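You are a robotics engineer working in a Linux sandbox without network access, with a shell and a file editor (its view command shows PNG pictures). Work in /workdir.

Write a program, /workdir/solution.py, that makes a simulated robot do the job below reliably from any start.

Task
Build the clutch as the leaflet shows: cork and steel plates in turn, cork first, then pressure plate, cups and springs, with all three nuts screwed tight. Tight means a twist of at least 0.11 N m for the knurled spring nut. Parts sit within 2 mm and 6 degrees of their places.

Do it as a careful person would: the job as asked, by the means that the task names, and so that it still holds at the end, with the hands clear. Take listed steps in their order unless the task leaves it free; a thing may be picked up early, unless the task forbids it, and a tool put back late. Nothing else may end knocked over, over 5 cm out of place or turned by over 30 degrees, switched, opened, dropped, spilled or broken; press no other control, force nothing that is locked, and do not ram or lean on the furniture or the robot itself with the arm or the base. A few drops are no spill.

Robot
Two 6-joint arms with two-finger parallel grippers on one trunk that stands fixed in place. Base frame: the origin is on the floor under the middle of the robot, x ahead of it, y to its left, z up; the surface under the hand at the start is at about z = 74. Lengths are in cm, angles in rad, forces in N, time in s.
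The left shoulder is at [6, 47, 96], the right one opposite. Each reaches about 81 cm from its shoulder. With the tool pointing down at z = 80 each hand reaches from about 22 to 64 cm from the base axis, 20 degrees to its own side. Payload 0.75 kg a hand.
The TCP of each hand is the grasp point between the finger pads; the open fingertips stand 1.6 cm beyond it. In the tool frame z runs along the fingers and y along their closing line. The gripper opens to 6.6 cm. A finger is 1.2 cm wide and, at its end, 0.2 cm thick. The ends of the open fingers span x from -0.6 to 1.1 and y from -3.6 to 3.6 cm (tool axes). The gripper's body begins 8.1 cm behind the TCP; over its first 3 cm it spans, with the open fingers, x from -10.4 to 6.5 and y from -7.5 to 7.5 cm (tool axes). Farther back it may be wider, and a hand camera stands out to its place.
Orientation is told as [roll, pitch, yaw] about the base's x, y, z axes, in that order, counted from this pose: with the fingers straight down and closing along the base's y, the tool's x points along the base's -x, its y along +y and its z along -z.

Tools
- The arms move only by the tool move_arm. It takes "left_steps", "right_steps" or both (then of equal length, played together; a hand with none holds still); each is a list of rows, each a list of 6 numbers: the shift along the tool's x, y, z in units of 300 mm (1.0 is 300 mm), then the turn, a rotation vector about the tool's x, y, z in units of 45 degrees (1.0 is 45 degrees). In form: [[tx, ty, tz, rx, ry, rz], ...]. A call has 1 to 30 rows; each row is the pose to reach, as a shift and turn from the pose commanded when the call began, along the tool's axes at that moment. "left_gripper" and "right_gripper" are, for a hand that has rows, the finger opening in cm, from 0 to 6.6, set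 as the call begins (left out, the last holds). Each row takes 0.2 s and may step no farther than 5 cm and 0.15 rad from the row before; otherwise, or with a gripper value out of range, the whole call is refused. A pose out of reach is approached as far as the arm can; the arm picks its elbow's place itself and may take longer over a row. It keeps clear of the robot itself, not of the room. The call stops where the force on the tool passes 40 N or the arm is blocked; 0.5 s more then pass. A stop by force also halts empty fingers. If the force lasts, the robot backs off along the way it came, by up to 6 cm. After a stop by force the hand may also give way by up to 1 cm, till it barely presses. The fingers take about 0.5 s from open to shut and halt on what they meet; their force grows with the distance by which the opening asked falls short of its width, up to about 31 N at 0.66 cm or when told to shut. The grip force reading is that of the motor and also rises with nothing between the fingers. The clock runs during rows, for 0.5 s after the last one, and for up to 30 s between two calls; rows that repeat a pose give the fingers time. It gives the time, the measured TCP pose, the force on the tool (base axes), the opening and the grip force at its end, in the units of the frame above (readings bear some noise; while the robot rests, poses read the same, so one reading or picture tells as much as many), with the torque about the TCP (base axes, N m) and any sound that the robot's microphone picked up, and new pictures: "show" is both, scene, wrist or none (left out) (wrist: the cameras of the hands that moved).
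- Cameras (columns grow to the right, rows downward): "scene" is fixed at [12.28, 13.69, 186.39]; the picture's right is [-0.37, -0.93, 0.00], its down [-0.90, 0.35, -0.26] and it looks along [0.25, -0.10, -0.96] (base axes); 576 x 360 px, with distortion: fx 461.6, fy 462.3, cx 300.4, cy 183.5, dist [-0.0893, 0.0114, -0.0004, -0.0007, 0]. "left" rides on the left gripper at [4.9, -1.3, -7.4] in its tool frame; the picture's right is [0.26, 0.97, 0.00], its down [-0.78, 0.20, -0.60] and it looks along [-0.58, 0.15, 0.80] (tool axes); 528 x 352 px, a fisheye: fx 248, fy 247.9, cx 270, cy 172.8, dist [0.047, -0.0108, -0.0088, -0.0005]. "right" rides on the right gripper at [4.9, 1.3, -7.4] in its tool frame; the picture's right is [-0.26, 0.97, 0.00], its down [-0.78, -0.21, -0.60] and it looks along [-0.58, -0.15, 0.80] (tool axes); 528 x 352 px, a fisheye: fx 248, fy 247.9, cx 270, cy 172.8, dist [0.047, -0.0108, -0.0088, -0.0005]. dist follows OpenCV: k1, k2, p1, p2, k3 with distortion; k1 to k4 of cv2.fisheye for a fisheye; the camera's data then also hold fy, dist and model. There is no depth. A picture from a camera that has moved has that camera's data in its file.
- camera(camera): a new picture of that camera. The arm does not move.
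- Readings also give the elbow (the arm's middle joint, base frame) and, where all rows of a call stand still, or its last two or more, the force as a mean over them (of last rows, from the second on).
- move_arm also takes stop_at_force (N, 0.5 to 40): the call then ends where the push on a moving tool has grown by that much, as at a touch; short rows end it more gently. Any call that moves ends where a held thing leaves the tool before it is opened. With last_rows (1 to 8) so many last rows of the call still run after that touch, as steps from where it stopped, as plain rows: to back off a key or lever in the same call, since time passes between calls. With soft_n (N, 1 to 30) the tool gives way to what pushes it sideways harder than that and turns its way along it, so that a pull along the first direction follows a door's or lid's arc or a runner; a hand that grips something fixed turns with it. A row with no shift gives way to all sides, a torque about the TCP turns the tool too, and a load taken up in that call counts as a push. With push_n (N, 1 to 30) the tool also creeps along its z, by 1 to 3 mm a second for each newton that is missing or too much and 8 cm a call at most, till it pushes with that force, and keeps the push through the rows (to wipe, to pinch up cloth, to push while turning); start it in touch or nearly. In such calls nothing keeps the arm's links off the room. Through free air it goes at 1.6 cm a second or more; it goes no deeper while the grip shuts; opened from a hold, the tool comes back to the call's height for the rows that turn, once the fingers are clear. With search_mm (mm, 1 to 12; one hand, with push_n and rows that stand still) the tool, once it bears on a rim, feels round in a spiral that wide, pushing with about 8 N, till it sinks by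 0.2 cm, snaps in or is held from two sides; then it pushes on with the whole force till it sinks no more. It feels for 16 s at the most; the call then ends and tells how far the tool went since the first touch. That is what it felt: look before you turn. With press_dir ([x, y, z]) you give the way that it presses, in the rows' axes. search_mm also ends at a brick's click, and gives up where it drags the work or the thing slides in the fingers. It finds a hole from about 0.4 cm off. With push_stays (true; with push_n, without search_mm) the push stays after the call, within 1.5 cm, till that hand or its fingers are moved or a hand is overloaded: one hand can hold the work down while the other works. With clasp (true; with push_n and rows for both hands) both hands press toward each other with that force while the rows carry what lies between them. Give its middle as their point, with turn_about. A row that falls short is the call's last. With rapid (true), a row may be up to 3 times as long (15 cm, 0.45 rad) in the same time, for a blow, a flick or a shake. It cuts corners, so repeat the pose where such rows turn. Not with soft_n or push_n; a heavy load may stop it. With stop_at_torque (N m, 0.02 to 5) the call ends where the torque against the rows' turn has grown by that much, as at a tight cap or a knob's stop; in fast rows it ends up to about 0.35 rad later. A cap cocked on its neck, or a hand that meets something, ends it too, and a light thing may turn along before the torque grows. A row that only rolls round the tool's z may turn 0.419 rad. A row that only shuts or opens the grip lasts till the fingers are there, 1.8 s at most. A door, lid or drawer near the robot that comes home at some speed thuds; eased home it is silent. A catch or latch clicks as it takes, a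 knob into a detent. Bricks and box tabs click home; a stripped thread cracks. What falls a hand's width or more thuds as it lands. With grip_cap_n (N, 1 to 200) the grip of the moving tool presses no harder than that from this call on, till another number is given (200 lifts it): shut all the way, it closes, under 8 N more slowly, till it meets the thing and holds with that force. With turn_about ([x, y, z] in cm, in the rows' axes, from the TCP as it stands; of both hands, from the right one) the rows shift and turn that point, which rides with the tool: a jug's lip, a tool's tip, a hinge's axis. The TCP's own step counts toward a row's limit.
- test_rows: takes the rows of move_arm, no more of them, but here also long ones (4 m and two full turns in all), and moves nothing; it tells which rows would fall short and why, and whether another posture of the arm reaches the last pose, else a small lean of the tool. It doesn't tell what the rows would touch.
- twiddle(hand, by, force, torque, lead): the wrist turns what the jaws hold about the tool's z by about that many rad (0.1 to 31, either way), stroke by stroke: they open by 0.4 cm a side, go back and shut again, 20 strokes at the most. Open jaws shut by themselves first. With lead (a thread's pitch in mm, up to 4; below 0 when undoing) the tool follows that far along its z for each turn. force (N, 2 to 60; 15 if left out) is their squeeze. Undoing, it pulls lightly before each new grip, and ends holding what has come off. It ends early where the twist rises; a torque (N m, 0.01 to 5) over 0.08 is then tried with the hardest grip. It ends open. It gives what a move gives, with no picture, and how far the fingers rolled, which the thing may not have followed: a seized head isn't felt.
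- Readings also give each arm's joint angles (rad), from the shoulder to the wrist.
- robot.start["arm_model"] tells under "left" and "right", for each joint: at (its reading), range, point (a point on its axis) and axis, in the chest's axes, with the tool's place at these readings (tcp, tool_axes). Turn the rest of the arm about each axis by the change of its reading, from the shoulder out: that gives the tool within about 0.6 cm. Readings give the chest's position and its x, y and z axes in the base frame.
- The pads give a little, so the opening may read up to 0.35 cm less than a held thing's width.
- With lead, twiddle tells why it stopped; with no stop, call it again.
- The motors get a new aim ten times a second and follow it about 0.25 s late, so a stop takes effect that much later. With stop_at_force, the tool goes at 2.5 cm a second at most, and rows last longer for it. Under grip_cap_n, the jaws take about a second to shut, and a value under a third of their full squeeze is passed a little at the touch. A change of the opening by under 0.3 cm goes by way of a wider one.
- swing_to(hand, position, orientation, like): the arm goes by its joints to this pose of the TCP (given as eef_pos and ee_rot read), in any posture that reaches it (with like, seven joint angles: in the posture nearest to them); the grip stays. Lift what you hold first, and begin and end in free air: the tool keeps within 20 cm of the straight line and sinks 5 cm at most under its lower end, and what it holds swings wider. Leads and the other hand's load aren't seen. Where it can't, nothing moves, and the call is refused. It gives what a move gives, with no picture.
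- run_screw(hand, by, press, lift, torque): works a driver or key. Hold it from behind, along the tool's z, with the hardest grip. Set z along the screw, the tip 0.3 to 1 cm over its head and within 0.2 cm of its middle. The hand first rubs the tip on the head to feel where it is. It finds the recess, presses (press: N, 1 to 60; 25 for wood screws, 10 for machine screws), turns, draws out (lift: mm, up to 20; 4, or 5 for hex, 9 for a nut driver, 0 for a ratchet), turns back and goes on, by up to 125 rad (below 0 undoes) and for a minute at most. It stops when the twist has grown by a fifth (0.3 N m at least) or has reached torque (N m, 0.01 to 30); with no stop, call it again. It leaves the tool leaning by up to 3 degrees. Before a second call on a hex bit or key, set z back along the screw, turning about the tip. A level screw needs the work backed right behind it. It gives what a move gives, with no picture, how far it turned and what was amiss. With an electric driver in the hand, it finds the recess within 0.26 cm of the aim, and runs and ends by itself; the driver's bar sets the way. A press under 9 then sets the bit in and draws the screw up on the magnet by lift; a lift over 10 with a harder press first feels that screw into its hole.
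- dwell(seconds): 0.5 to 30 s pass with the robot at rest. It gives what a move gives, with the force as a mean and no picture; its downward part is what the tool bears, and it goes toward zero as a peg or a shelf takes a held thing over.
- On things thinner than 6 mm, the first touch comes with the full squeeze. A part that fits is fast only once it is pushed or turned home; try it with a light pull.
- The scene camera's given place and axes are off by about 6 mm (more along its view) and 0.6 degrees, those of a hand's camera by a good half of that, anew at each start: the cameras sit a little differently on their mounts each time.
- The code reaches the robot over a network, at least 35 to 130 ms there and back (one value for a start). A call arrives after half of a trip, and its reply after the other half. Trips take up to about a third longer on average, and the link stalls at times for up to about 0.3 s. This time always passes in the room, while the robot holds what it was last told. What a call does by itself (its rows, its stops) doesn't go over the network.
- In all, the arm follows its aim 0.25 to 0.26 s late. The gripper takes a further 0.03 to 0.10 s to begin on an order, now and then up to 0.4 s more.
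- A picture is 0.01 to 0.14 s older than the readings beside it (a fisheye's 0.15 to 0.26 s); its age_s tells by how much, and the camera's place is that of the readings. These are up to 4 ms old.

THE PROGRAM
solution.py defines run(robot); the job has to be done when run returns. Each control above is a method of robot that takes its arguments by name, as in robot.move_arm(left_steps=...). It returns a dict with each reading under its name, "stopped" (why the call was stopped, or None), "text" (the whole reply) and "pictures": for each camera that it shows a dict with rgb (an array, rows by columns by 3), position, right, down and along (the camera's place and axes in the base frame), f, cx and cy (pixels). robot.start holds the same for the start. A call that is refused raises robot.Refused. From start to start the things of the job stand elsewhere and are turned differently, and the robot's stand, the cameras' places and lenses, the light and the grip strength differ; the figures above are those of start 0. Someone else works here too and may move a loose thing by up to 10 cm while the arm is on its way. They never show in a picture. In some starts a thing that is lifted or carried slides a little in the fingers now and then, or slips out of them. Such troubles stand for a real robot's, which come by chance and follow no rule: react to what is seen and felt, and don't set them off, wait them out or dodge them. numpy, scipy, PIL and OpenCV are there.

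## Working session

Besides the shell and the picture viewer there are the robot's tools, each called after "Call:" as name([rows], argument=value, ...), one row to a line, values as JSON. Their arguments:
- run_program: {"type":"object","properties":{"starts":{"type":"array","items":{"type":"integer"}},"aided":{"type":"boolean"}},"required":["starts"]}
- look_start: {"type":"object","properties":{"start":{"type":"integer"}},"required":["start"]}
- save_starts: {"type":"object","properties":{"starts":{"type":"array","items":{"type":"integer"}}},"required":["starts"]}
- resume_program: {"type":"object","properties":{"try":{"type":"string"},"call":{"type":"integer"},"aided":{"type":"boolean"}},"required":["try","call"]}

Start 0 reads:
time: 0.0
left_eef_pos: [33.49, 11.41, 103.2]
left_ee_rot: [0.017, 0.014, -0.004]
left_contact_force: [0.2, 0.9, 0.0]
left_wrist_torque: [0.01, -0.01, 0.0]
left_finger_gap: 6.62
left_finger_force: 0.1
left_joint angles: [0.913, 0.333, 0.0, 1.211, 0.0, 1.62, 0.909]
left_elbow: [15.53, 34.76, 122.57]
right_eef_pos: [31.68, -15.67, 105.24]
right_ee_rot: [-0.014, 0.012, 0.005]
right_contact_force: [-0.7, 0.3, -0.5]
right_wrist_torque: [-0.01, 0.0, -0.02]
right_finger_gap: 6.6
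right_finger_force: 0.1
right_joint angles: [0.883, 0.168, 0.0, 1.382, 0.002, 1.609, 0.878]
right_elbow: [12.91, -38.69, 124.58]
chest position: [0.0, 0.0, 96.01]
chest axes: [[1.0, 0.0, 0.0], [0.0, 1.0, 0.0], [0.0, 0.0, 1.0]]
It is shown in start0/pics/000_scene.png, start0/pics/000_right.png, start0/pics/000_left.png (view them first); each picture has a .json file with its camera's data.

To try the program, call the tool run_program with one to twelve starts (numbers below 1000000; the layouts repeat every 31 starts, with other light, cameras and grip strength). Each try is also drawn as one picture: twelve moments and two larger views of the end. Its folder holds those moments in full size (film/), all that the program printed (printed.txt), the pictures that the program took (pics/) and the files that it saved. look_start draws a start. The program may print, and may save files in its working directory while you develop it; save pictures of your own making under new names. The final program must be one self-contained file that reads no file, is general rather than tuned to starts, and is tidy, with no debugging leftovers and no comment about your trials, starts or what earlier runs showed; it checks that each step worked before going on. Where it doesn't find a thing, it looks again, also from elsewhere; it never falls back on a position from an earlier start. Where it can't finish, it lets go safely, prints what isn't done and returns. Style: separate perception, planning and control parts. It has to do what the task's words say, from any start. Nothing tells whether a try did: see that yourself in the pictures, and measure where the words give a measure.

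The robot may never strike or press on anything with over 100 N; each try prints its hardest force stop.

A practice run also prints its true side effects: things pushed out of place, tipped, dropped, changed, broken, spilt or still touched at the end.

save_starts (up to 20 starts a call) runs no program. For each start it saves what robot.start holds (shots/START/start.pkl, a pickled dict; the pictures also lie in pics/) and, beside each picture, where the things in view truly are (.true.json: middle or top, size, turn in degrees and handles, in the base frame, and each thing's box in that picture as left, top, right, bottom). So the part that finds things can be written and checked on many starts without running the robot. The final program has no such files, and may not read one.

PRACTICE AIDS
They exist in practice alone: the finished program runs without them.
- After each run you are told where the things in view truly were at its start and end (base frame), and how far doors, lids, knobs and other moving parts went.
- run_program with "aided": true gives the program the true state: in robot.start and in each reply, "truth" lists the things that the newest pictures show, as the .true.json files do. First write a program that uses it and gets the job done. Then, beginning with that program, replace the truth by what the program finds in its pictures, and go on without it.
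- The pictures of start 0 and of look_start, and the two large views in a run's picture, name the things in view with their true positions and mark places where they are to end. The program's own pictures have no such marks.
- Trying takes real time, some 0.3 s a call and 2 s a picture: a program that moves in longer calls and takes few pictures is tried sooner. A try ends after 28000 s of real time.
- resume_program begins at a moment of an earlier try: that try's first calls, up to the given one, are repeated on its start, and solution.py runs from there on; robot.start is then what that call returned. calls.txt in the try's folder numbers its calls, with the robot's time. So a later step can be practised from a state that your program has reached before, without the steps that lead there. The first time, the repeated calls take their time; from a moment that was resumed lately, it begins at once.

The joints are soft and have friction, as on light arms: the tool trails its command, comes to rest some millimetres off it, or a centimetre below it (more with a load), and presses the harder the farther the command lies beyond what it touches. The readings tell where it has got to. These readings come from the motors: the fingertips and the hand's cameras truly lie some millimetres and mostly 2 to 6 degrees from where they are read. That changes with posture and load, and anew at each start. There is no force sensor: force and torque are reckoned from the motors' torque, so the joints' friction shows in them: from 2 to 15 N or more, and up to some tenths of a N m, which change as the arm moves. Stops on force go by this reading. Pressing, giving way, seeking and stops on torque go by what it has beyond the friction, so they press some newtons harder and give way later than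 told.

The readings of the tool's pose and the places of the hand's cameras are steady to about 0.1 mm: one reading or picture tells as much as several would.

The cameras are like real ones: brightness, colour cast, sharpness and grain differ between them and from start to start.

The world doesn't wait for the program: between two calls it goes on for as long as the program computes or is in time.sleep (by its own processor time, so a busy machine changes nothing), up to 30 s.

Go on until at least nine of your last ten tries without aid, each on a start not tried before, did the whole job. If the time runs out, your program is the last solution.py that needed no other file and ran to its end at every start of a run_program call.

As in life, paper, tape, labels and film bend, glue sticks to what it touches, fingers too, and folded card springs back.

```bash
cd /workdir; ls -laR . | head -50; cat start0/pics/*.json; nproc; free -g; python3 -V
```

```text
.:
total 16
drwxr-xr-x  4 agent agent 4096 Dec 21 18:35 .
drwxr-xr-x 22 root  root  4096 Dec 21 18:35 ..
drwxr-xr-x  2 agent agent 4096 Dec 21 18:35 pics
drwxr-xr-x  3 agent agent 4096 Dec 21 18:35 start0

./pics:
total 8
drwxr-xr-x 2 agent agent 4096 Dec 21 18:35 .
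drwxr-xr-x 4 agent agent 4096 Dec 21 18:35 ..

./start0:
total 12
drwxr-xr-x 3 agent agent 4096 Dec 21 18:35 .
drwxr-xr-x 4 agent agent 4096 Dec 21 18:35 ..
drwxr-xr-x 2 agent agent 4096 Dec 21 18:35 pics

./start0/pics:
total 884
drwxr-xr-x 2 agent agent   4096 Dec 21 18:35 .
drwxr-xr-x 3 agent agent   4096 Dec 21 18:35 ..
-rw-r--r-- 1 agent agent    271 Jan  1  1970 000_left.json
-rw-r--r-- 1 agent agent 290457 Jan  1  1970 000_left.png
-rw-r--r-- 1 agent agent    274 Jan  1  1970 000_right.json
-rw-r--r-- 1 agent agent 274376 Jan  1  1970 000_right.png
-rw-r--r-- 1 agent agent    275 Jan  1  1970 000_scene.json
-rw-r--r-- 1 agent agent 318353 Jan  1  1970 000_scene.png
{"position": [28.58, 10.01, 110.65], "right": [-0.251, 0.9678, 0.0219], "down": [0.7853, 0.1903, 0.589], "along": [0.5659, 0.1651, -0.8077], "f": 248.0, "cx": 270.0, "cy": 172.8, "fy": 247.9, "dist": [0.047, -0.0108, -0.0088, -0.0005], "model": "fisheye", "age_s": 0.243}{"position": [26.9, -14.27, 112.75], "right": [0.2526, 0.9674, -0.0156], "down": [0.784, -0.1952, 0.5892], "along": [0.5669, -0.1611, -0.8078], "f": 248.0, "cx": 270.0, "cy": 172.8, "fy": 247.9, "dist": [0.047, -0.0108, -0.0088, -0.0005], "model": "fisheye", "age_s": 0.197}{"position": [12.28, 13.69, 186.39], "right": [-0.3662, -0.9305, 0.0], "down": [-0.8973, 0.3531, -0.2648], "along": [0.2464, -0.097, -0.9643], "f": 461.6, "cx": 300.4, "cy": 183.5, "fy": 462.3, "dist": [-0.0893, 0.0114, -0.0004, -0.0007, 0], "model": "radial", "age_s": 0.12}2
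               total        used        free      shared  buff/cache   available
Mem:               3           0           3           0           0           3
Swap:              0           0           0
Python 3.13.15
```

View /workdir/start0/pics/000_scene.png

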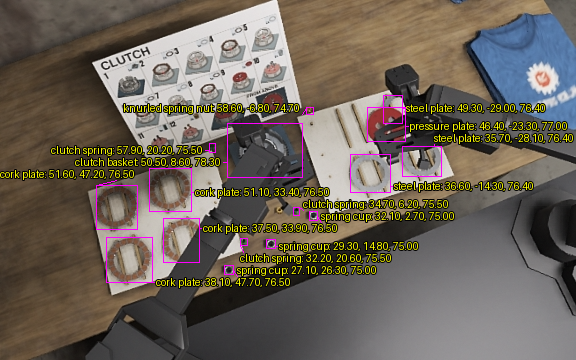

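View /workdir/start0/pics/000_left.png

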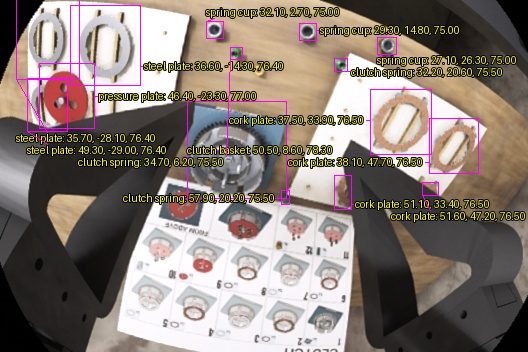

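View /workdir/start0/pics/000_right.png

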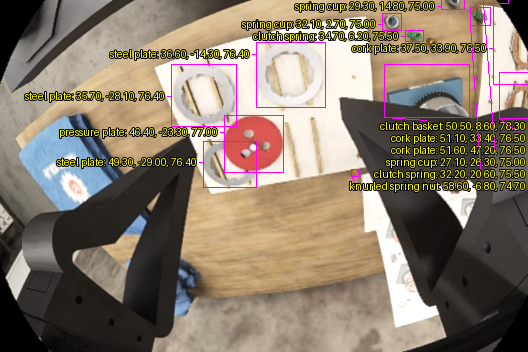

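Call:
save_starts(starts=[0,1,2,3,4,5,6,7,8,9,10,11,12,13,14,15])

```text
shots/0: start.pkl, pics/000_scene.true.json, pics/000_right.true.json, pics/000_left.true.json
shots/1: start.pkl, pics/000_scene.true.json, pics/000_right.true.json, pics/000_left.true.json
shots/2: start.pkl, pics/000_scene.true.json, pics/000_right.true.json, pics/000_left.true.json
shots/3: start.pkl, pics/000_scene.true.json, pics/000_right.true.json, pics/000_left.true.json
shots/4: start.pkl, pics/000_scene.true.json, pics/000_right.true.json, pics/000_left.true.json
shots/5: start.pkl, pics/000_scene.true.json, pics/000_right.true.json, pics/000_left.true.json
shots/6: start.pkl, pics/000_scene.true.json, pics/000_right.true.json, pics/000_left.true.json
shots/7: start.pkl, pics/000_scene.true.json, pics/000_right.true.json, pics/000_left.true.json
shots/8: start.pkl, pics/000_scene.true.json, pics/000_right.true.json, pics/000_left.true.json
shots/9: start.pkl, pics/000_scene.true.json, pics/000_right.true.json, pics/000_left.true.json
shots/10: start.pkl, pics/000_scene.true.json, pics/000_right.true.json, pics/000_left.true.json
shots/11: start.pkl, pics/000_scene.true.json, pics/000_right.true.json, pics/000_left.true.json
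shots/12: start.pkl, pics/000_scene.true.json, pics/000_right.true.json, pics/000_left.true.json
shots/13: start.pkl, pics/000_scene.true.json, pics/000_right.true.json, pics/000_left.true.json
shots/14: start.pkl, pics/000_scene.true.json, pics/000_right.true.json, pics/000_left.true.json
shots/15: start.pkl, pics/000_scene.true.json, pics/000_right.true.json, pics/000_left.true.json
```

Call:
look_start(start=1)

```text
time: 0.0
left_eef_pos: [31.02, 17.18, 107.2]
left_ee_rot: [0.016, 0.012, -0.002]
left_contact_force: [-0.3, 0.2, -1.0]
left_wrist_torque: [0.02, 0.02, -0.02]
left_finger_gap: 6.58
left_finger_force: 0.1
left_joint angles: [0.873, 0.117, 0.0, 1.384, 0.0, 1.662, 0.869]
left_elbow: [11.99, 39.88, 125.12]
right_eef_pos: [26.93, -10.61, 107.2]
right_ee_rot: [-0.014, 0.01, 0.005]
right_contact_force: [-0.5, 0.4, 0.7]
right_wrist_torque: [-0.03, 0.01, -0.02]
right_finger_gap: 6.6
right_finger_force: 0.1
right_joint angles: [1.049, 0.225, 0.0, 1.236, 0.002, 1.698, 1.042]
right_elbow: [12.15, -36.07, 124.13]
chest position: [0.01, 0.01, 96.0]
chest axes: [[1.0, 0.0004, 0.0], [-0.0004, 1.0, 0.0], [0.0, 0.0, 1.0]]
pictures: runs/002_start1/pics/000_scene.png, runs/002_start1/pics/000_right.png, runs/002_start1/pics/000_left.png
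```

```bash
cd /workdir; ls -R shots/0 runs; cat shots/0/pics/000_scene.true.json; echo; python3 -c "
import pickle
s=pickle.load(open('shots/0/start.pkl','rb'))
for k,v in s.items():
    if k=='pictures':
        for c,p in v.items(): print(c,{a:(b if a!='rgb' else b.shape) for a,b in p.items()})
    else: print(k,repr(v))
"; pip list 2>/dev/null; which gcc g++ cc
```

```text
runs:
002_start1

runs/002_start1:
pics

runs/002_start1/pics:
000_left.json
000_left.png
000_right.json
000_right.png
000_scene.json
000_scene.png

shots/0:
pics
start.pkl

shots/0/pics:
000_left.json
000_left.png
000_left.true.json
000_right.json
000_right.png
000_right.true.json
000_scene.json
000_scene.png
000_scene.true.json
{"time_s": 0.0, "things": [{"name": "clutch basket", "centre": [50.5, 8.6, 78.3], "size": [15.2, 13.6, 8.6], "yaw": -88.0, "tilt": 0, "foot_top_z": [74.0, 82.6], "box": [227, 123, 302, 177]}, {"name": "cork plate", "centre": [37.5, 33.9, 76.5], "size": [11.1, 10.2, 0.4], "yaw": -83.0, "tilt": 0, "foot_top_z": [76.3, 76.6], "box": [163, 218, 199, 262]}, {"name": "steel plate", "centre": [36.6, -14.3, 76.4], "size": [9.9, 9.9, 0.2], "yaw": -108.0, "tilt": 0, "foot_top_z": [76.3, 76.5], "box": [350, 154, 390, 192]}, {"name": "cork plate", "centre": [51.1, 33.4, 76.5], "size": [11.1, 10.2, 0.4], "yaw": -71.0, "tilt": 0, "foot_top_z": [76.3, 76.6], "box": [149, 168, 191, 211]}, {"name": "steel plate", "centre": [35.7, -28.1, 76.4], "size": [9.9, 9.9, 0.2], "yaw": -91.0, "tilt": 0, "foot_top_z": [76.3, 76.5], "box": [402, 146, 441, 176]}, {"name": "cork plate", "centre": [38.1, 47.7, 76.5], "size": [11.1, 10.2, 0.4], "yaw": -98.0, "tilt": 0, "foot_top_z": [76.3, 76.6], "box": [106, 237, 152, 282]}, {"name": "steel plate", "centre": [49.3, -29.0, 76.4], "size": [9.9, 9.9, 0.2],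 "yaw": -114.0, "tilt": 0, "foot_top_z": [76.3, 76.5], "box": [383, 95, 402, 123]}, {"name": "cork plate", "centre": [51.6, 47.2, 76.5], "size": [11.1, 10.2, 0.4], "yaw": -77.0, "tilt": 0, "foot_top_z": [76.3, 76.6], "box": [96, 185, 137, 229]}, {"name": "pressure plate", "centre": [46.4, -23.3, 77.0], "size": [10.2, 10.2, 1.6], "yaw": 92.0, "tilt": 10, "foot_top_z": [75.1, 78.9], "box": [367, 107, 405, 141]}, {"name": "spring cup", "centre": [27.1, 26.3, 75.0], "size": [2.1, 2.1, 2.0], "yaw": 178.0, "tilt": 0, "foot_top_z": [74.0, 76.0], "box": [224, 265, 233, 274]}, {"name": "clutch spring", "centre": [32.2, 20.6, 75.5], "size": [1.3, 1.3, 3.0], "yaw": 82.0, "tilt": 0, "foot_top_z": [74.0, 77.0], "box": [240, 238, 247, 245]}, {"name": "spring cup", "centre": [32.1, 2.7, 75.0], "size": [2.1, 2.1, 2.0], "yaw": 176.0, "tilt": 0, "foot_top_z": [74.0, 76.0], "box": [309, 211, 317, 220]}, {"name": "clutch spring", "centre": [57.9, 20.2, 75.5], "size": [1.3, 1.3, 3.0], "yaw": 98.0, "tilt": 0, "foot_top_z": [74.0, 77.0], "box": [209, 143, 215, 152]}, {"name": "spring cup", "centre": [29.3, 14.8, 75.0], "size": [2.1, 2.1, 2.0], "yaw": -107.0, "tilt": 0, "foot_top_z": [74.0, 76.0], "box": [266, 239, 275, 248]}, {"name": "clutch spring", "centre": [34.7, 6.2, 75.5], "size": [1.3, 1.3, 3.0], "yaw": -152.0, "tilt": 0, "foot_top_z": [74.0, 77.0], "box": [293, 207, 299, 215]}, {"name": "knurled spring nut", "centre": [58.6, -6.8, 74.7], "size": [1.5, 1.5, 1.6], "yaw": -94.0, "tilt": 90, "foot_top_z": [73.9, 75.6], "box": [306, 107, 313, 114]}]}
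stopped None
text 'time: 0.0\nleft_eef_pos: [33.49, 11.41, 103.2]\nleft_ee_rot: [0.017, 0.014, -0.004]\nleft_contact_force: [0.2, 0.9, 0.0]\nleft_wrist_torque: [0.01, -0.01, 0.0]\nleft_finger_gap: 6.62\nleft_finger_force: 0.1\nleft_joint angles: [0.913, 0.333, 0.0, 1.211, 0.0, 1.62, 0.909]\nleft_elbow: [15.53, 34.76, 122.57]\nright_eef_pos: [31.68, -15.67, 105.24]\nright_ee_rot: [-0.014, 0.012, 0.005]\nright_contact_force: [-0.7, 0.3, -0.5]\nright_wrist_torque: [-0.01, 0.0, -0.02]\nright_finger_gap: 6.6\nright_finger_force: 0.1\nright_joint angles: [0.883, 0.168, 0.0, 1.382, 0.002, 1.609, 0.878]\nright_elbow: [12.91, -38.69, 124.58]\nchest position: [0.0, 0.0, 96.01]\nchest axes: [[1.0, 0.0, 0.0], [0.0, 1.0, 0.0], [0.0, 0.0, 1.0]]'
time 0.0
left_eef_pos [33.49, 11.41, 103.2]
left_ee_rot [0.017, 0.014, -0.004]
left_contact_force [0.2, 0.9, 0.0]
left_wrist_torque [0.01, -0.01, 0.0]
left_finger_gap 6.62
left_finger_force 0.1
left_joint angles [0.913, 0.333, 0.0, 1.211, 0.0, 1.62, 0.909]
left_elbow [15.53, 34.76, 122.57]
right_eef_pos [31.68, -15.67, 105.24]
right_ee_rot [-0.014, 0.012, 0.005]
right_contact_force [-0.7, 0.3, -0.5]
right_wrist_torque [-0.01, 0.0, -0.02]
right_finger_gap 6.6
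right_finger_force 0.1
right_joint angles [0.883, 0.168, 0.0, 1.382, 0.002, 1.609, 0.878]
right_elbow [12.91, -38.69, 124.58]
chest position [0.0, 0.0, 96.01]
chest axes [[1.0, 0.0, 0.0], [0.0, 1.0, 0.0], [0.0, 0.0, 1.0]]
scene {'position': array([ 12.28,  13.69, 186.39]), 'right': array([-0.3662, -0.9305,  0.    ]), 'down': array([-0.8973,  0.3531, -0.2648]), 'along': array([ 0.2464, -0.097 , -0.9643]), 'f': 461.6, 'cx': 300.4, 'cy': 183.5, 'fy': 462.3, 'dist': array([-0.0893,  0.0114, -0.0004, -0.0007,  0.    ]), 'model': 'radial', 'age_s': 0.12, 'rgb': (360, 576, 3)}
right {'position': array([ 26.9 , -14.27, 112.75]), 'right': array([ 0.2526,  0.9674, -0.0156]), 'down': array([ 0.784 , -0.1952,  0.5892]), 'along': array([ 0.5669, -0.1611, -0.8078]), 'f': 248.0, 'cx': 270.0, 'cy': 172.8, 'fy': 247.9, 'dist': array([ 0.047 , -0.0108, -0.0088, -0.0005]), 'model': 'fisheye', 'age_s': 0.197, 'rgb': (352, 528, 3)}
left {'position': array([ 28.58,  10.01, 110.65]), 'right': array([-0.251 ,  0.9678,  0.0219]), 'down': array([0.7853, 0.1903, 0.589 ]), 'along': array([ 0.5659,  0.1651, -0.8077]), 'f': 248.0, 'cx': 270.0, 'cy': 172.8, 'fy': 247.9, 'dist': array([ 0.047 , -0.0108, -0.0088, -0.0005]), 'model': 'fisheye', 'age_s': 0.243, 'rgb': (352, 528, 3)}
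arm_model {'left': {'at': [0.91351, 0.33318, 0.0, 1.21178, 0.00052, 1.62001, 0.90879], 'range': [[-3.05433, 3.05433], [-1.81514, 1.22173], [0.0, 0.0], [0.03491, 3.10669], [-3.05433, 3.05433], [-1.8326, 2.19911], [-3.05433, 3.05433]], 'point': [[6.0, 47.0, -4.8], [6.0, 47.0, 0.0], [6.0, 47.0, 0.0], [15.43, 34.78, 26.4], [27.65, 18.95, 26.92], [33.76, 11.04, 27.17], [33.61, 11.23, 16.7]], 'axis': [[0.0, 0.0, -1.0], [0.7916, 0.611, 0.0], [0.0, 0.0, 0.0], [0.7916, 0.611, 0.0], [-0.6108, 0.7913, -0.0258], [0.7916, 0.611, -0.0005], [0.0147, -0.0183, 0.9997]], 'slides': [False, False, False, False, False, False, False], 'tcp': [33.47, 11.4, 7.21], 'tool_axes': [[-0.9999, 0.0038, 0.014], [0.0041, 0.9998, 0.0182], [-0.0139, 0.0183, -0.9997]]}, 'right': {'at': [0.88331, 0.16773, 0.0, 1.3823, 0.00175, 1.60989, 0.87808], 'range': [[-3.05433, 3.05433], [-1.81514, 1.22173], [0.0, 0.0], [0.03491, 3.10669], [-3.05433, 3.05433], [-1.8326, 2.19911], [-3.05433, 3.05433]], 'point': [[6.0, -47.0, -4.81], [6.0, -47.0, 0.0], [6.0, -47.0, 0.0], [12.91, -38.59, 28.58], [25.59, -23.13, 29.0], [31.94, -15.41, 29.2], [31.8, -15.55, 18.73]], 'axis': [[0.0, 0.0, 1.0], [-0.7729, 0.6345, 0.0], [0.0, 0.0, 0.0], [-0.7729, 0.6345, 0.0], [0.6344, 0.7727, 0.0206], [-0.7729, 0.6345, 0.0017], [-0.0131, -0.0133, -0.9998]], 'slides': [False, False, False, False, False, False, False], 'tcp': [31.68, -15.67, 9.23], 'tool_axes': [[-0.9999, -0.0044, 0.0123], [-0.0046, 0.9999, -0.0132], [-0.0123, -0.0133, -0.9998]]}}which: no gcc in (/usr/local/sbin:/usr/local/bin:/usr/sbin:/usr/bin:/sbin:/bin)
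which: no g++ in (/usr/local/sbin:/usr/local/bin:/usr/sbin:/usr/bin:/sbin:/bin)
which: no cc in (/usr/local/sbin:/usr/local/bin:/usr/sbin:/usr/bin:/sbin:/bin)
```

View /workdir/runs/002_start1/pics/000_scene.png

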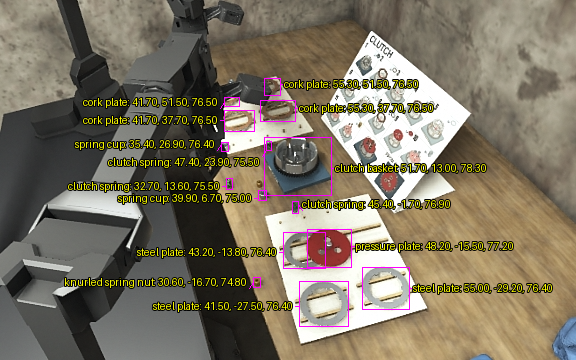

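```bash
cd /workdir; mkdir -p dev v; cat > dev/mont.py <<'E'
import sys,cv2,numpy as np,pickle
def load(s): return pickle.load(open(f'/workdir/shots/{s}/start.pkl','rb'))
def grid(ims,cols):
    h=max(i.shape[0] for i in ims);w=max(i.shape[1] for i in ims)
    rows=(len(ims)+cols-1)//cols
    o=np.zeros((rows*h,cols*w,3),np.uint8)
    for k,i in enumerate(ims):
        o[k//cols*h:k//cols*h+i.shape[0],k%cols*w:k%cols*w+i.shape[1]]=i
    return o
def save(n,rgb): cv2.imwrite('/workdir/v/'+n+'.png',rgb[...,::-1])
def up(i,k): return cv2.resize(i,None,fx=k,fy=k,interpolation=cv2.INTER_CUBIC)
E
cd dev; python3 -c "
from mont import *
save('a',grid([load(s)['pictures']['scene']['rgb'] for s in range(12)],3))
save('b',up(load(0)['pictures']['left']['rgb'],3))
save('c',up(load(0)['pictures']['scene']['rgb'],3))
import scipy,PIL;print(np.__version__,scipy.__version__,cv2.__version__)
"; python3 -c "import matplotlib" ; python3 -c "import torch"; python3 -c "import sklearn"; python3 -c "import numba"
```

```text
2.3.5 1.16.1 4.12.0Traceback (most recent call last):
  File "<string>", line 1, in <module>
    import matplotlib
ModuleNotFoundError: No module named 'matplotlib'
Traceback (most recent call last):
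  File "<string>", line 1, in <module>
    import torch
ModuleNotFoundError: No module named 'torch'
Traceback (most recent call last):
  File "<string>", line 1, in <module>
    import sklearn
ModuleNotFoundError: No module named 'sklearn'
Traceback (most recent call last):
  File "<string>", line 1, in <module>
    import numba
ModuleNotFoundError: No module named 'numba'
```

View /workdir/v/a.png

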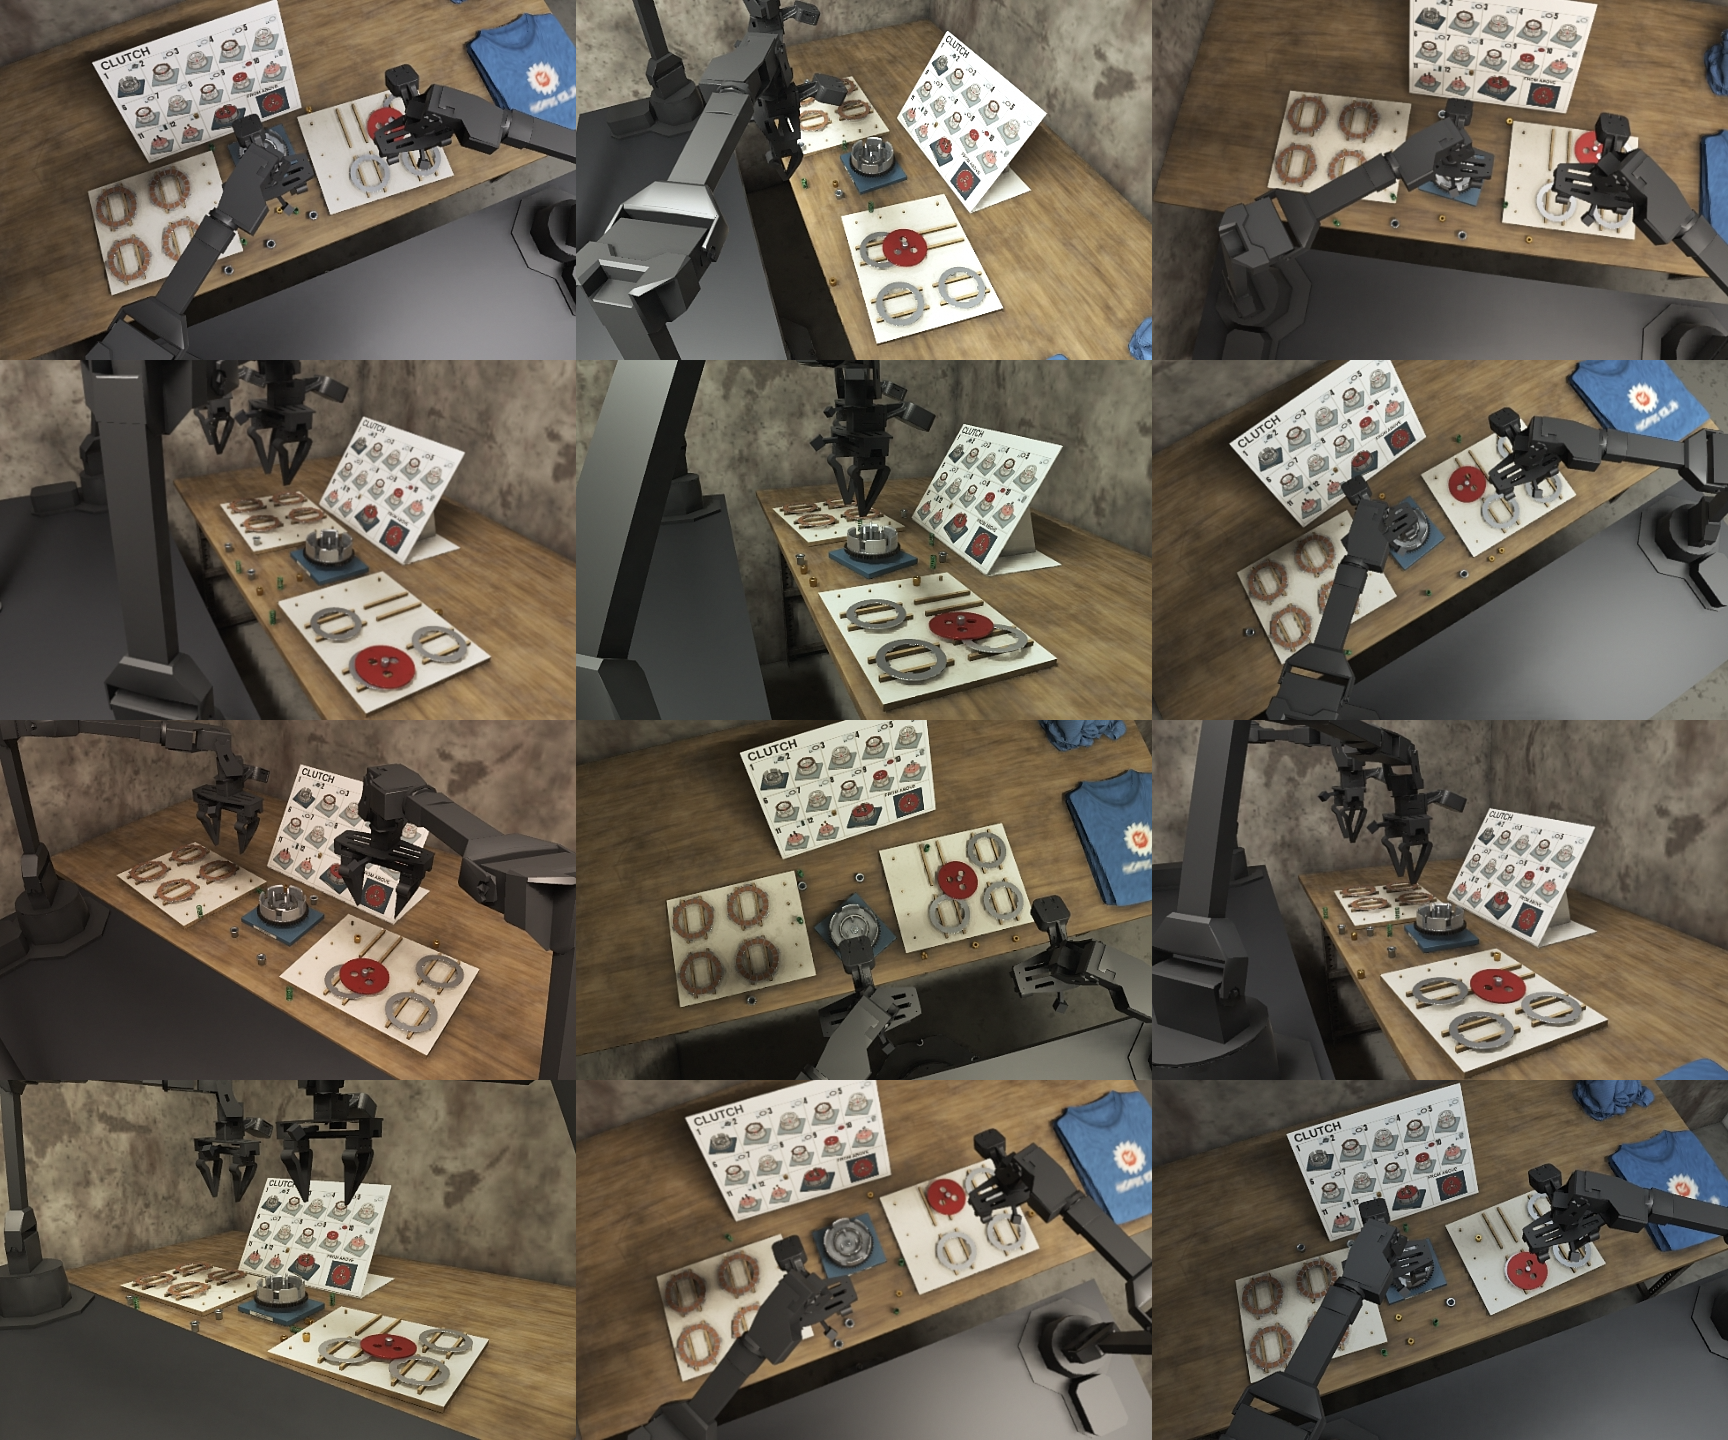

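View /workdir/v/b.png

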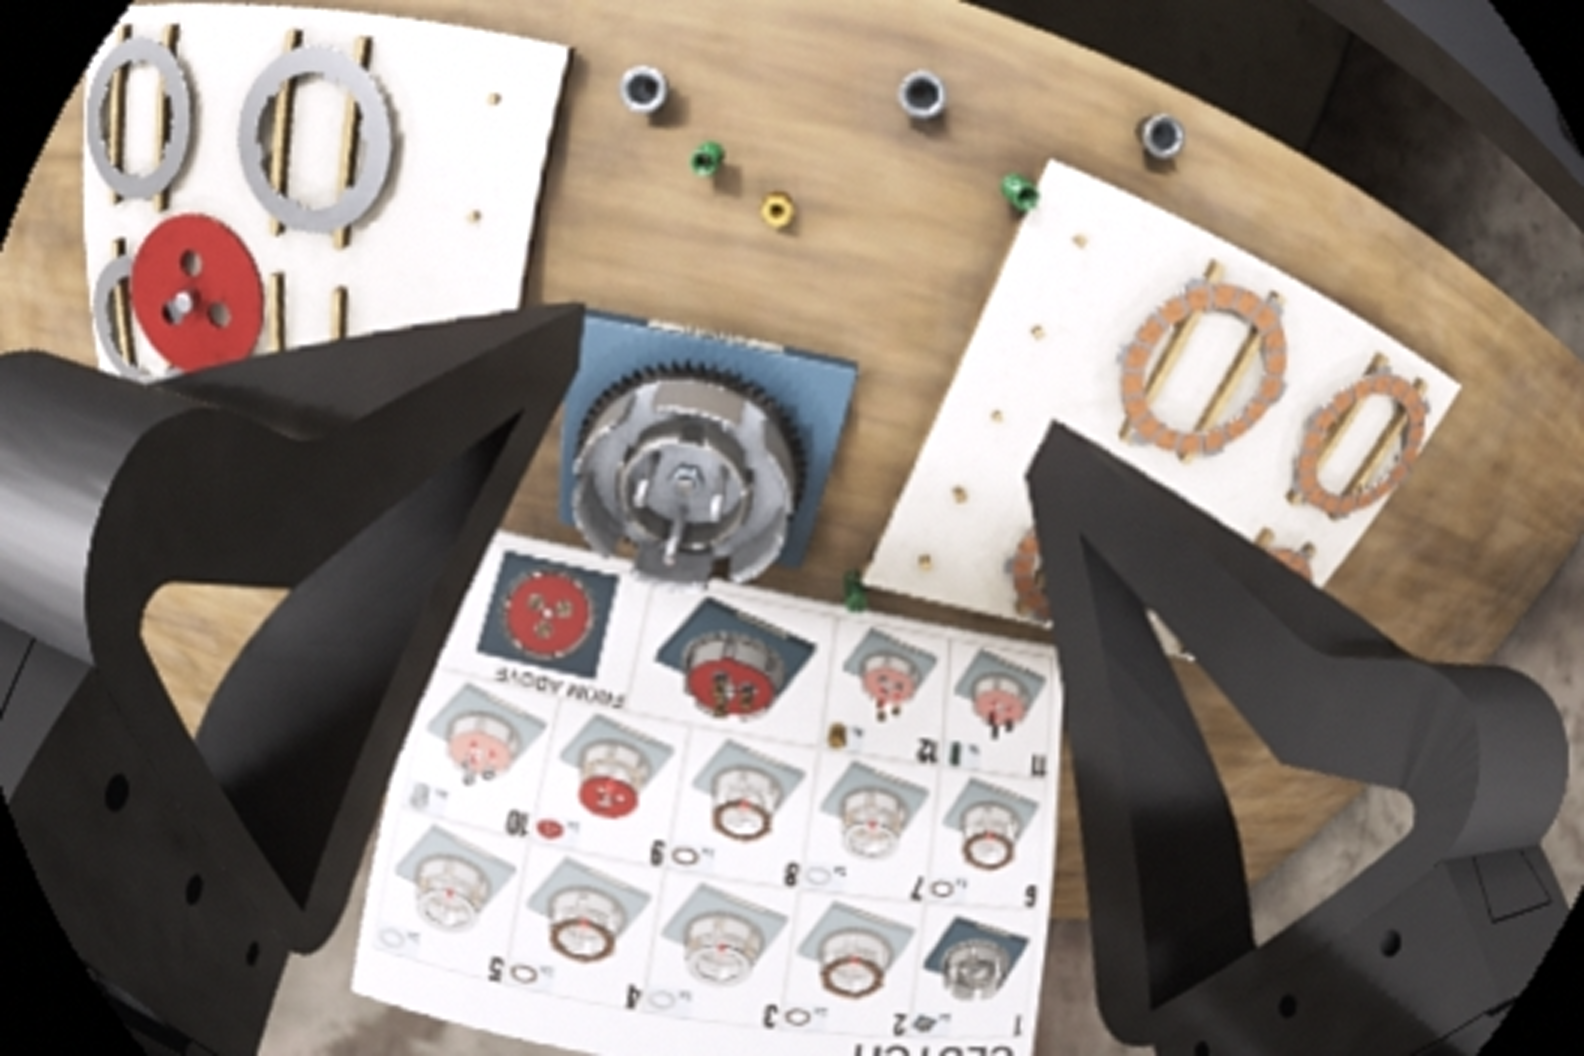

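Call:
save_starts(starts=[16,17,18,19,20,21,22,23,24,25,26,27,28,29,30,31,32,33])

```text
shots/16: start.pkl, pics/000_scene.true.json, pics/000_right.true.json, pics/000_left.true.json
shots/17: start.pkl, pics/000_scene.true.json, pics/000_right.true.json, pics/000_left.true.json
shots/18: start.pkl, pics/000_scene.true.json, pics/000_right.true.json, pics/000_left.true.json
shots/19: start.pkl, pics/000_scene.true.json, pics/000_right.true.json, pics/000_left.true.json
shots/20: start.pkl, pics/000_scene.true.json, pics/000_right.true.json, pics/000_left.true.json
shots/21: start.pkl, pics/000_scene.true.json, pics/000_right.true.json, pics/000_left.true.json
shots/22: start.pkl, pics/000_scene.true.json, pics/000_right.true.json, pics/000_left.true.json
shots/23: start.pkl, pics/000_scene.true.json, pics/000_right.true.json, pics/000_left.true.json
shots/24: start.pkl, pics/000_scene.true.json, pics/000_right.true.json, pics/000_left.true.json
shots/25: start.pkl, pics/000_scene.true.json, pics/000_right.true.json, pics/000_left.true.json
shots/26: start.pkl, pics/000_scene.true.json, pics/000_right.true.json, pics/000_left.true.json
shots/27: start.pkl, pics/000_scene.true.json, pics/000_right.true.json, pics/000_left.true.json
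shots/28: start.pkl, pics/000_scene.true.json, pics/000_right.true.json, pics/000_left.true.json
shots/29: start.pkl, pics/000_scene.true.json, pics/000_right.true.json, pics/000_left.true.json
shots/30: start.pkl, pics/000_scene.true.json, pics/000_right.true.json, pics/000_left.true.json
shots/31: start.pkl, pics/000_scene.true.json, pics/000_right.true.json, pics/000_left.true.json
shots/32: start.pkl, pics/000_scene.true.json, pics/000_right.true.json, pics/000_left.true.json
shots/33: start.pkl, pics/000_scene.true.json, pics/000_right.true.json, pics/000_left.true.json
```

```bash
cd /workdir/dev; cat > tr.py <<'E'
import json,glob
def truth(s):
    out={}
    for c in ('scene','left','right'):
        for t in json.load(open(f'/workdir/shots/{s}/pics/000_{c}.true.json'))['things']:
            out[(t['name'],tuple(t['centre']))]=t
    return sorted(out.values(),key=lambda t:t['name'])
if __name__=='__main__':
  for s in range(4):
    print('--',s)
    for t in truth(s): print(t['name'],t['centre'],t['size'],t['yaw'],t['tilt'],t['foot_top_z'],{k:v for k,v in t.items() if k not in('name','centre','size','yaw','tilt','foot_top_z','box')})
E
python3 tr.py
```

```text
-- 0
clutch basket [50.5, 8.6, 78.3] [15.2, 13.6, 8.6] -88.0 0 [74.0, 82.6] {}
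clutch spring [32.2, 20.6, 75.5] [1.3, 1.3, 3.0] 82.0 0 [74.0, 77.0] {}
clutch spring [57.9, 20.2, 75.5] [1.3, 1.3, 3.0] 98.0 0 [74.0, 77.0] {}
clutch spring [34.7, 6.2, 75.5] [1.3, 1.3, 3.0] -152.0 0 [74.0, 77.0] {}
cork plate [37.5, 33.9, 76.5] [11.1, 10.2, 0.4] -83.0 0 [76.3, 76.6] {}
cork plate [51.1, 33.4, 76.5] [11.1, 10.2, 0.4] -71.0 0 [76.3, 76.6] {}
cork plate [38.1, 47.7, 76.5] [11.1, 10.2, 0.4] -98.0 0 [76.3, 76.6] {}
cork plate [51.6, 47.2, 76.5] [11.1, 10.2, 0.4] -77.0 0 [76.3, 76.6] {}
knurled spring nut [58.6, -6.8, 74.7] [1.5, 1.5, 1.6] -94.0 90 [73.9, 75.6] {}
pressure plate [46.4, -23.3, 77.0] [10.2, 10.2, 1.6] 92.0 10 [75.1, 78.9] {}
spring cup [27.1, 26.3, 75.0] [2.1, 2.1, 2.0] 178.0 0 [74.0, 76.0] {}
spring cup [32.1, 2.7, 75.0] [2.1, 2.1, 2.0] 176.0 0 [74.0, 76.0] {}
spring cup [29.3, 14.8, 75.0] [2.1, 2.1, 2.0] -107.0 0 [74.0, 76.0] {}
steel plate [36.6, -14.3, 76.4] [9.9, 9.9, 0.2] -108.0 0 [76.3, 76.5] {}
steel plate [35.7, -28.1, 76.4] [9.9, 9.9, 0.2] -91.0 0 [76.3, 76.5] {}
steel plate [49.3, -29.0, 76.4] [9.9, 9.9, 0.2] -114.0 0 [76.3, 76.5] {}
-- 1
clutch basket [51.7, 13.0, 78.3] [15.2, 13.6, 8.6] -88.0 0 [74.0, 82.6] {}
clutch spring [32.7, 13.6, 75.5] [1.3, 1.3, 3.0] -71.0 0 [74.0, 77.0] {}
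clutch spring [47.4, 23.9, 75.5] [1.3, 1.3, 3.0] -171.0 0 [74.0, 77.0] {}
clutch spring [45.4, -1.7, 76.9] [1.3, 1.3, 3.0] 174.0 0 [75.4, 78.4] {}
cork plate [41.7, 37.7, 76.5] [11.1, 10.2, 0.4] -81.0 0 [76.3, 76.6] {}
cork plate [55.3, 37.7, 76.5] [11.1, 10.2, 0.4] -69.0 0 [76.3, 76.6] {}
cork plate [41.7, 51.5, 76.5] [11.1, 10.2, 0.4] -96.0 0 [76.3, 76.6] {}
cork plate [55.3, 51.5, 76.5] [11.1, 10.2, 0.4] -75.0 0 [76.3, 76.6] {}
knurled spring nut [30.6, -16.7, 74.8] [1.5, 1.5, 1.6] 22.0 0 [74.0, 75.6] {}
pressure plate [48.2, -15.5, 77.2] [10.2, 10.2, 1.6] -14.0 2 [76.3, 78.2] {}
spring cup [35.4, 26.9, 76.4] [2.1, 2.1, 2.0] 178.0 0 [75.4, 77.4] {}
spring cup [46.3, 60.3, 75.0] [2.1, 2.1, 2.0] -17.0 0 [74.0, 76.0] {}
spring cup [39.9, 6.7, 75.0] [2.1, 2.1, 2.0] 129.0 0 [74.0, 76.0] {}
steel plate [43.2, -13.8, 76.4] [9.9, 9.9, 0.2] -111.0 0 [76.3, 76.5] {}
steel plate [41.5, -27.5, 76.4] [9.9, 9.9, 0.2] -92.0 0 [76.3, 76.5] {}
steel plate [55.0, -29.2, 76.4] [9.9, 9.9, 0.2] -117.0 0 [76.3, 76.5] {}
-- 2
clutch basket [42.3, 9.1, 78.3] [15.2, 13.6, 8.6] 81.0 0 [74.0, 82.6] {}
clutch spring [25.5, 36.2, 75.5] [1.3, 1.3, 3.0] 72.0 0 [74.0, 77.0] {}
clutch spring [33.6, 23.2, 76.9] [1.3, 1.3, 3.0] -112.0 0 [75.4, 78.4] {}
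clutch spring [35.3, -4.3, 76.9] [1.3, 1.3, 3.0] -100.0 0 [75.4, 78.4] {}
cork plate [38.9, 35.5, 76.5] [11.1, 10.2, 0.4] -80.0 0 [76.3, 76.6] {}
cork plate [52.5, 35.6, 76.5] [11.1, 10.2, 0.4] -68.0 0 [76.3, 76.6] {}
cork plate [38.8, 49.3, 76.5] [11.1, 10.2, 0.4] -95.0 0 [76.3, 76.6] {}
cork plate [52.4, 49.4, 76.5] [11.1, 10.2, 0.4] -74.0 0 [76.3, 76.6] {}
knurled spring nut [27.8, -11.1, 74.8] [1.5, 1.5, 1.6] -113.0 0 [74.0, 75.6] {}
pressure plate [52.8, -25.4, 76.9] [10.2, 10.2, 1.6] 12.0 8 [75.3, 78.5] {}
spring cup [57.3, 14.4, 75.0] [2.1, 2.1, 2.0] 119.0 0 [74.0, 76.0] {}
spring cup [26.6, 5.2, 75.0] [2.1, 2.1, 2.0] -141.0 0 [74.0, 76.0] {}
spring cup [27.3, 21.9, 75.0] [2.1, 2.1, 2.0] -6.0 0 [74.0, 76.0] {}
steel plate [37.9, -16.8, 76.4] [9.9, 9.9, 0.2] -104.0 0 [76.3, 76.5] {}
steel plate [37.9, -30.6, 76.4] [9.9, 9.9, 0.2] -85.0 0 [76.3, 76.5] {}
steel plate [51.5, -30.5, 76.7] [9.9, 9.9, 0.2] -110.0 8 [75.8, 77.7] {}
-- 3
clutch basket [52.0, 2.9, 78.3] [15.2, 13.6, 8.6] -89.0 0 [74.0, 82.6] {}
clutch spring [37.2, -1.8, 75.5] [1.3, 1.3, 3.0] -55.0 0 [74.0, 77.0] {}
clutch spring [31.0, 8.9, 75.5] [1.3, 1.3, 3.0] -93.0 0 [74.0, 77.0] {}
clutch spring [31.0, -12.6, 75.5] [1.3, 1.3, 3.0] 42.0 0 [74.0, 77.0] {}
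cork plate [44.0, 27.4, 76.5] [11.1, 10.2, 0.4] -83.0 0 [76.3, 76.6] {}
cork plate [57.6, 27.0, 76.5] [11.1, 10.2, 0.4] -71.0 0 [76.3, 76.6] {}
cork plate [44.4, 41.2, 76.5] [11.1, 10.2, 0.4] -98.0 0 [76.3, 76.6] {}
cork plate [58.0, 40.8, 76.5] [11.1, 10.2, 0.4] -77.0 0 [76.3, 76.6] {}
knurled spring nut [32.3, -1.9, 74.8] [1.5, 1.5, 1.6] 27.0 0 [74.0, 75.6] {}
pressure plate [42.5, -34.6, 77.3] [10.2, 10.2, 1.6] 159.0 0 [76.5, 78.1] {}
spring cup [31.9, 19.8, 75.0] [2.1, 2.1, 2.0] -35.0 0 [74.0, 76.0] {}
spring cup [32.8, 4.9, 75.0] [2.1, 2.1, 2.0] 32.0 0 [74.0, 76.0] {}
spring cup [38.9, 17.7, 76.4] [2.1, 2.1, 2.0] -161.0 0 [75.4, 77.4] {}
steel plate [40.9, -20.5, 76.4] [9.9, 9.9, 0.2] -102.0 0 [76.3, 76.5] {}
steel plate [41.3, -34.2, 76.4] [9.9, 9.9, 0.2] -84.0 0 [76.3, 76.5] {}
steel plate [54.9, -33.9, 76.4] [9.9, 9.9, 0.2] -108.0 0 [76.3, 76.5] {}
```

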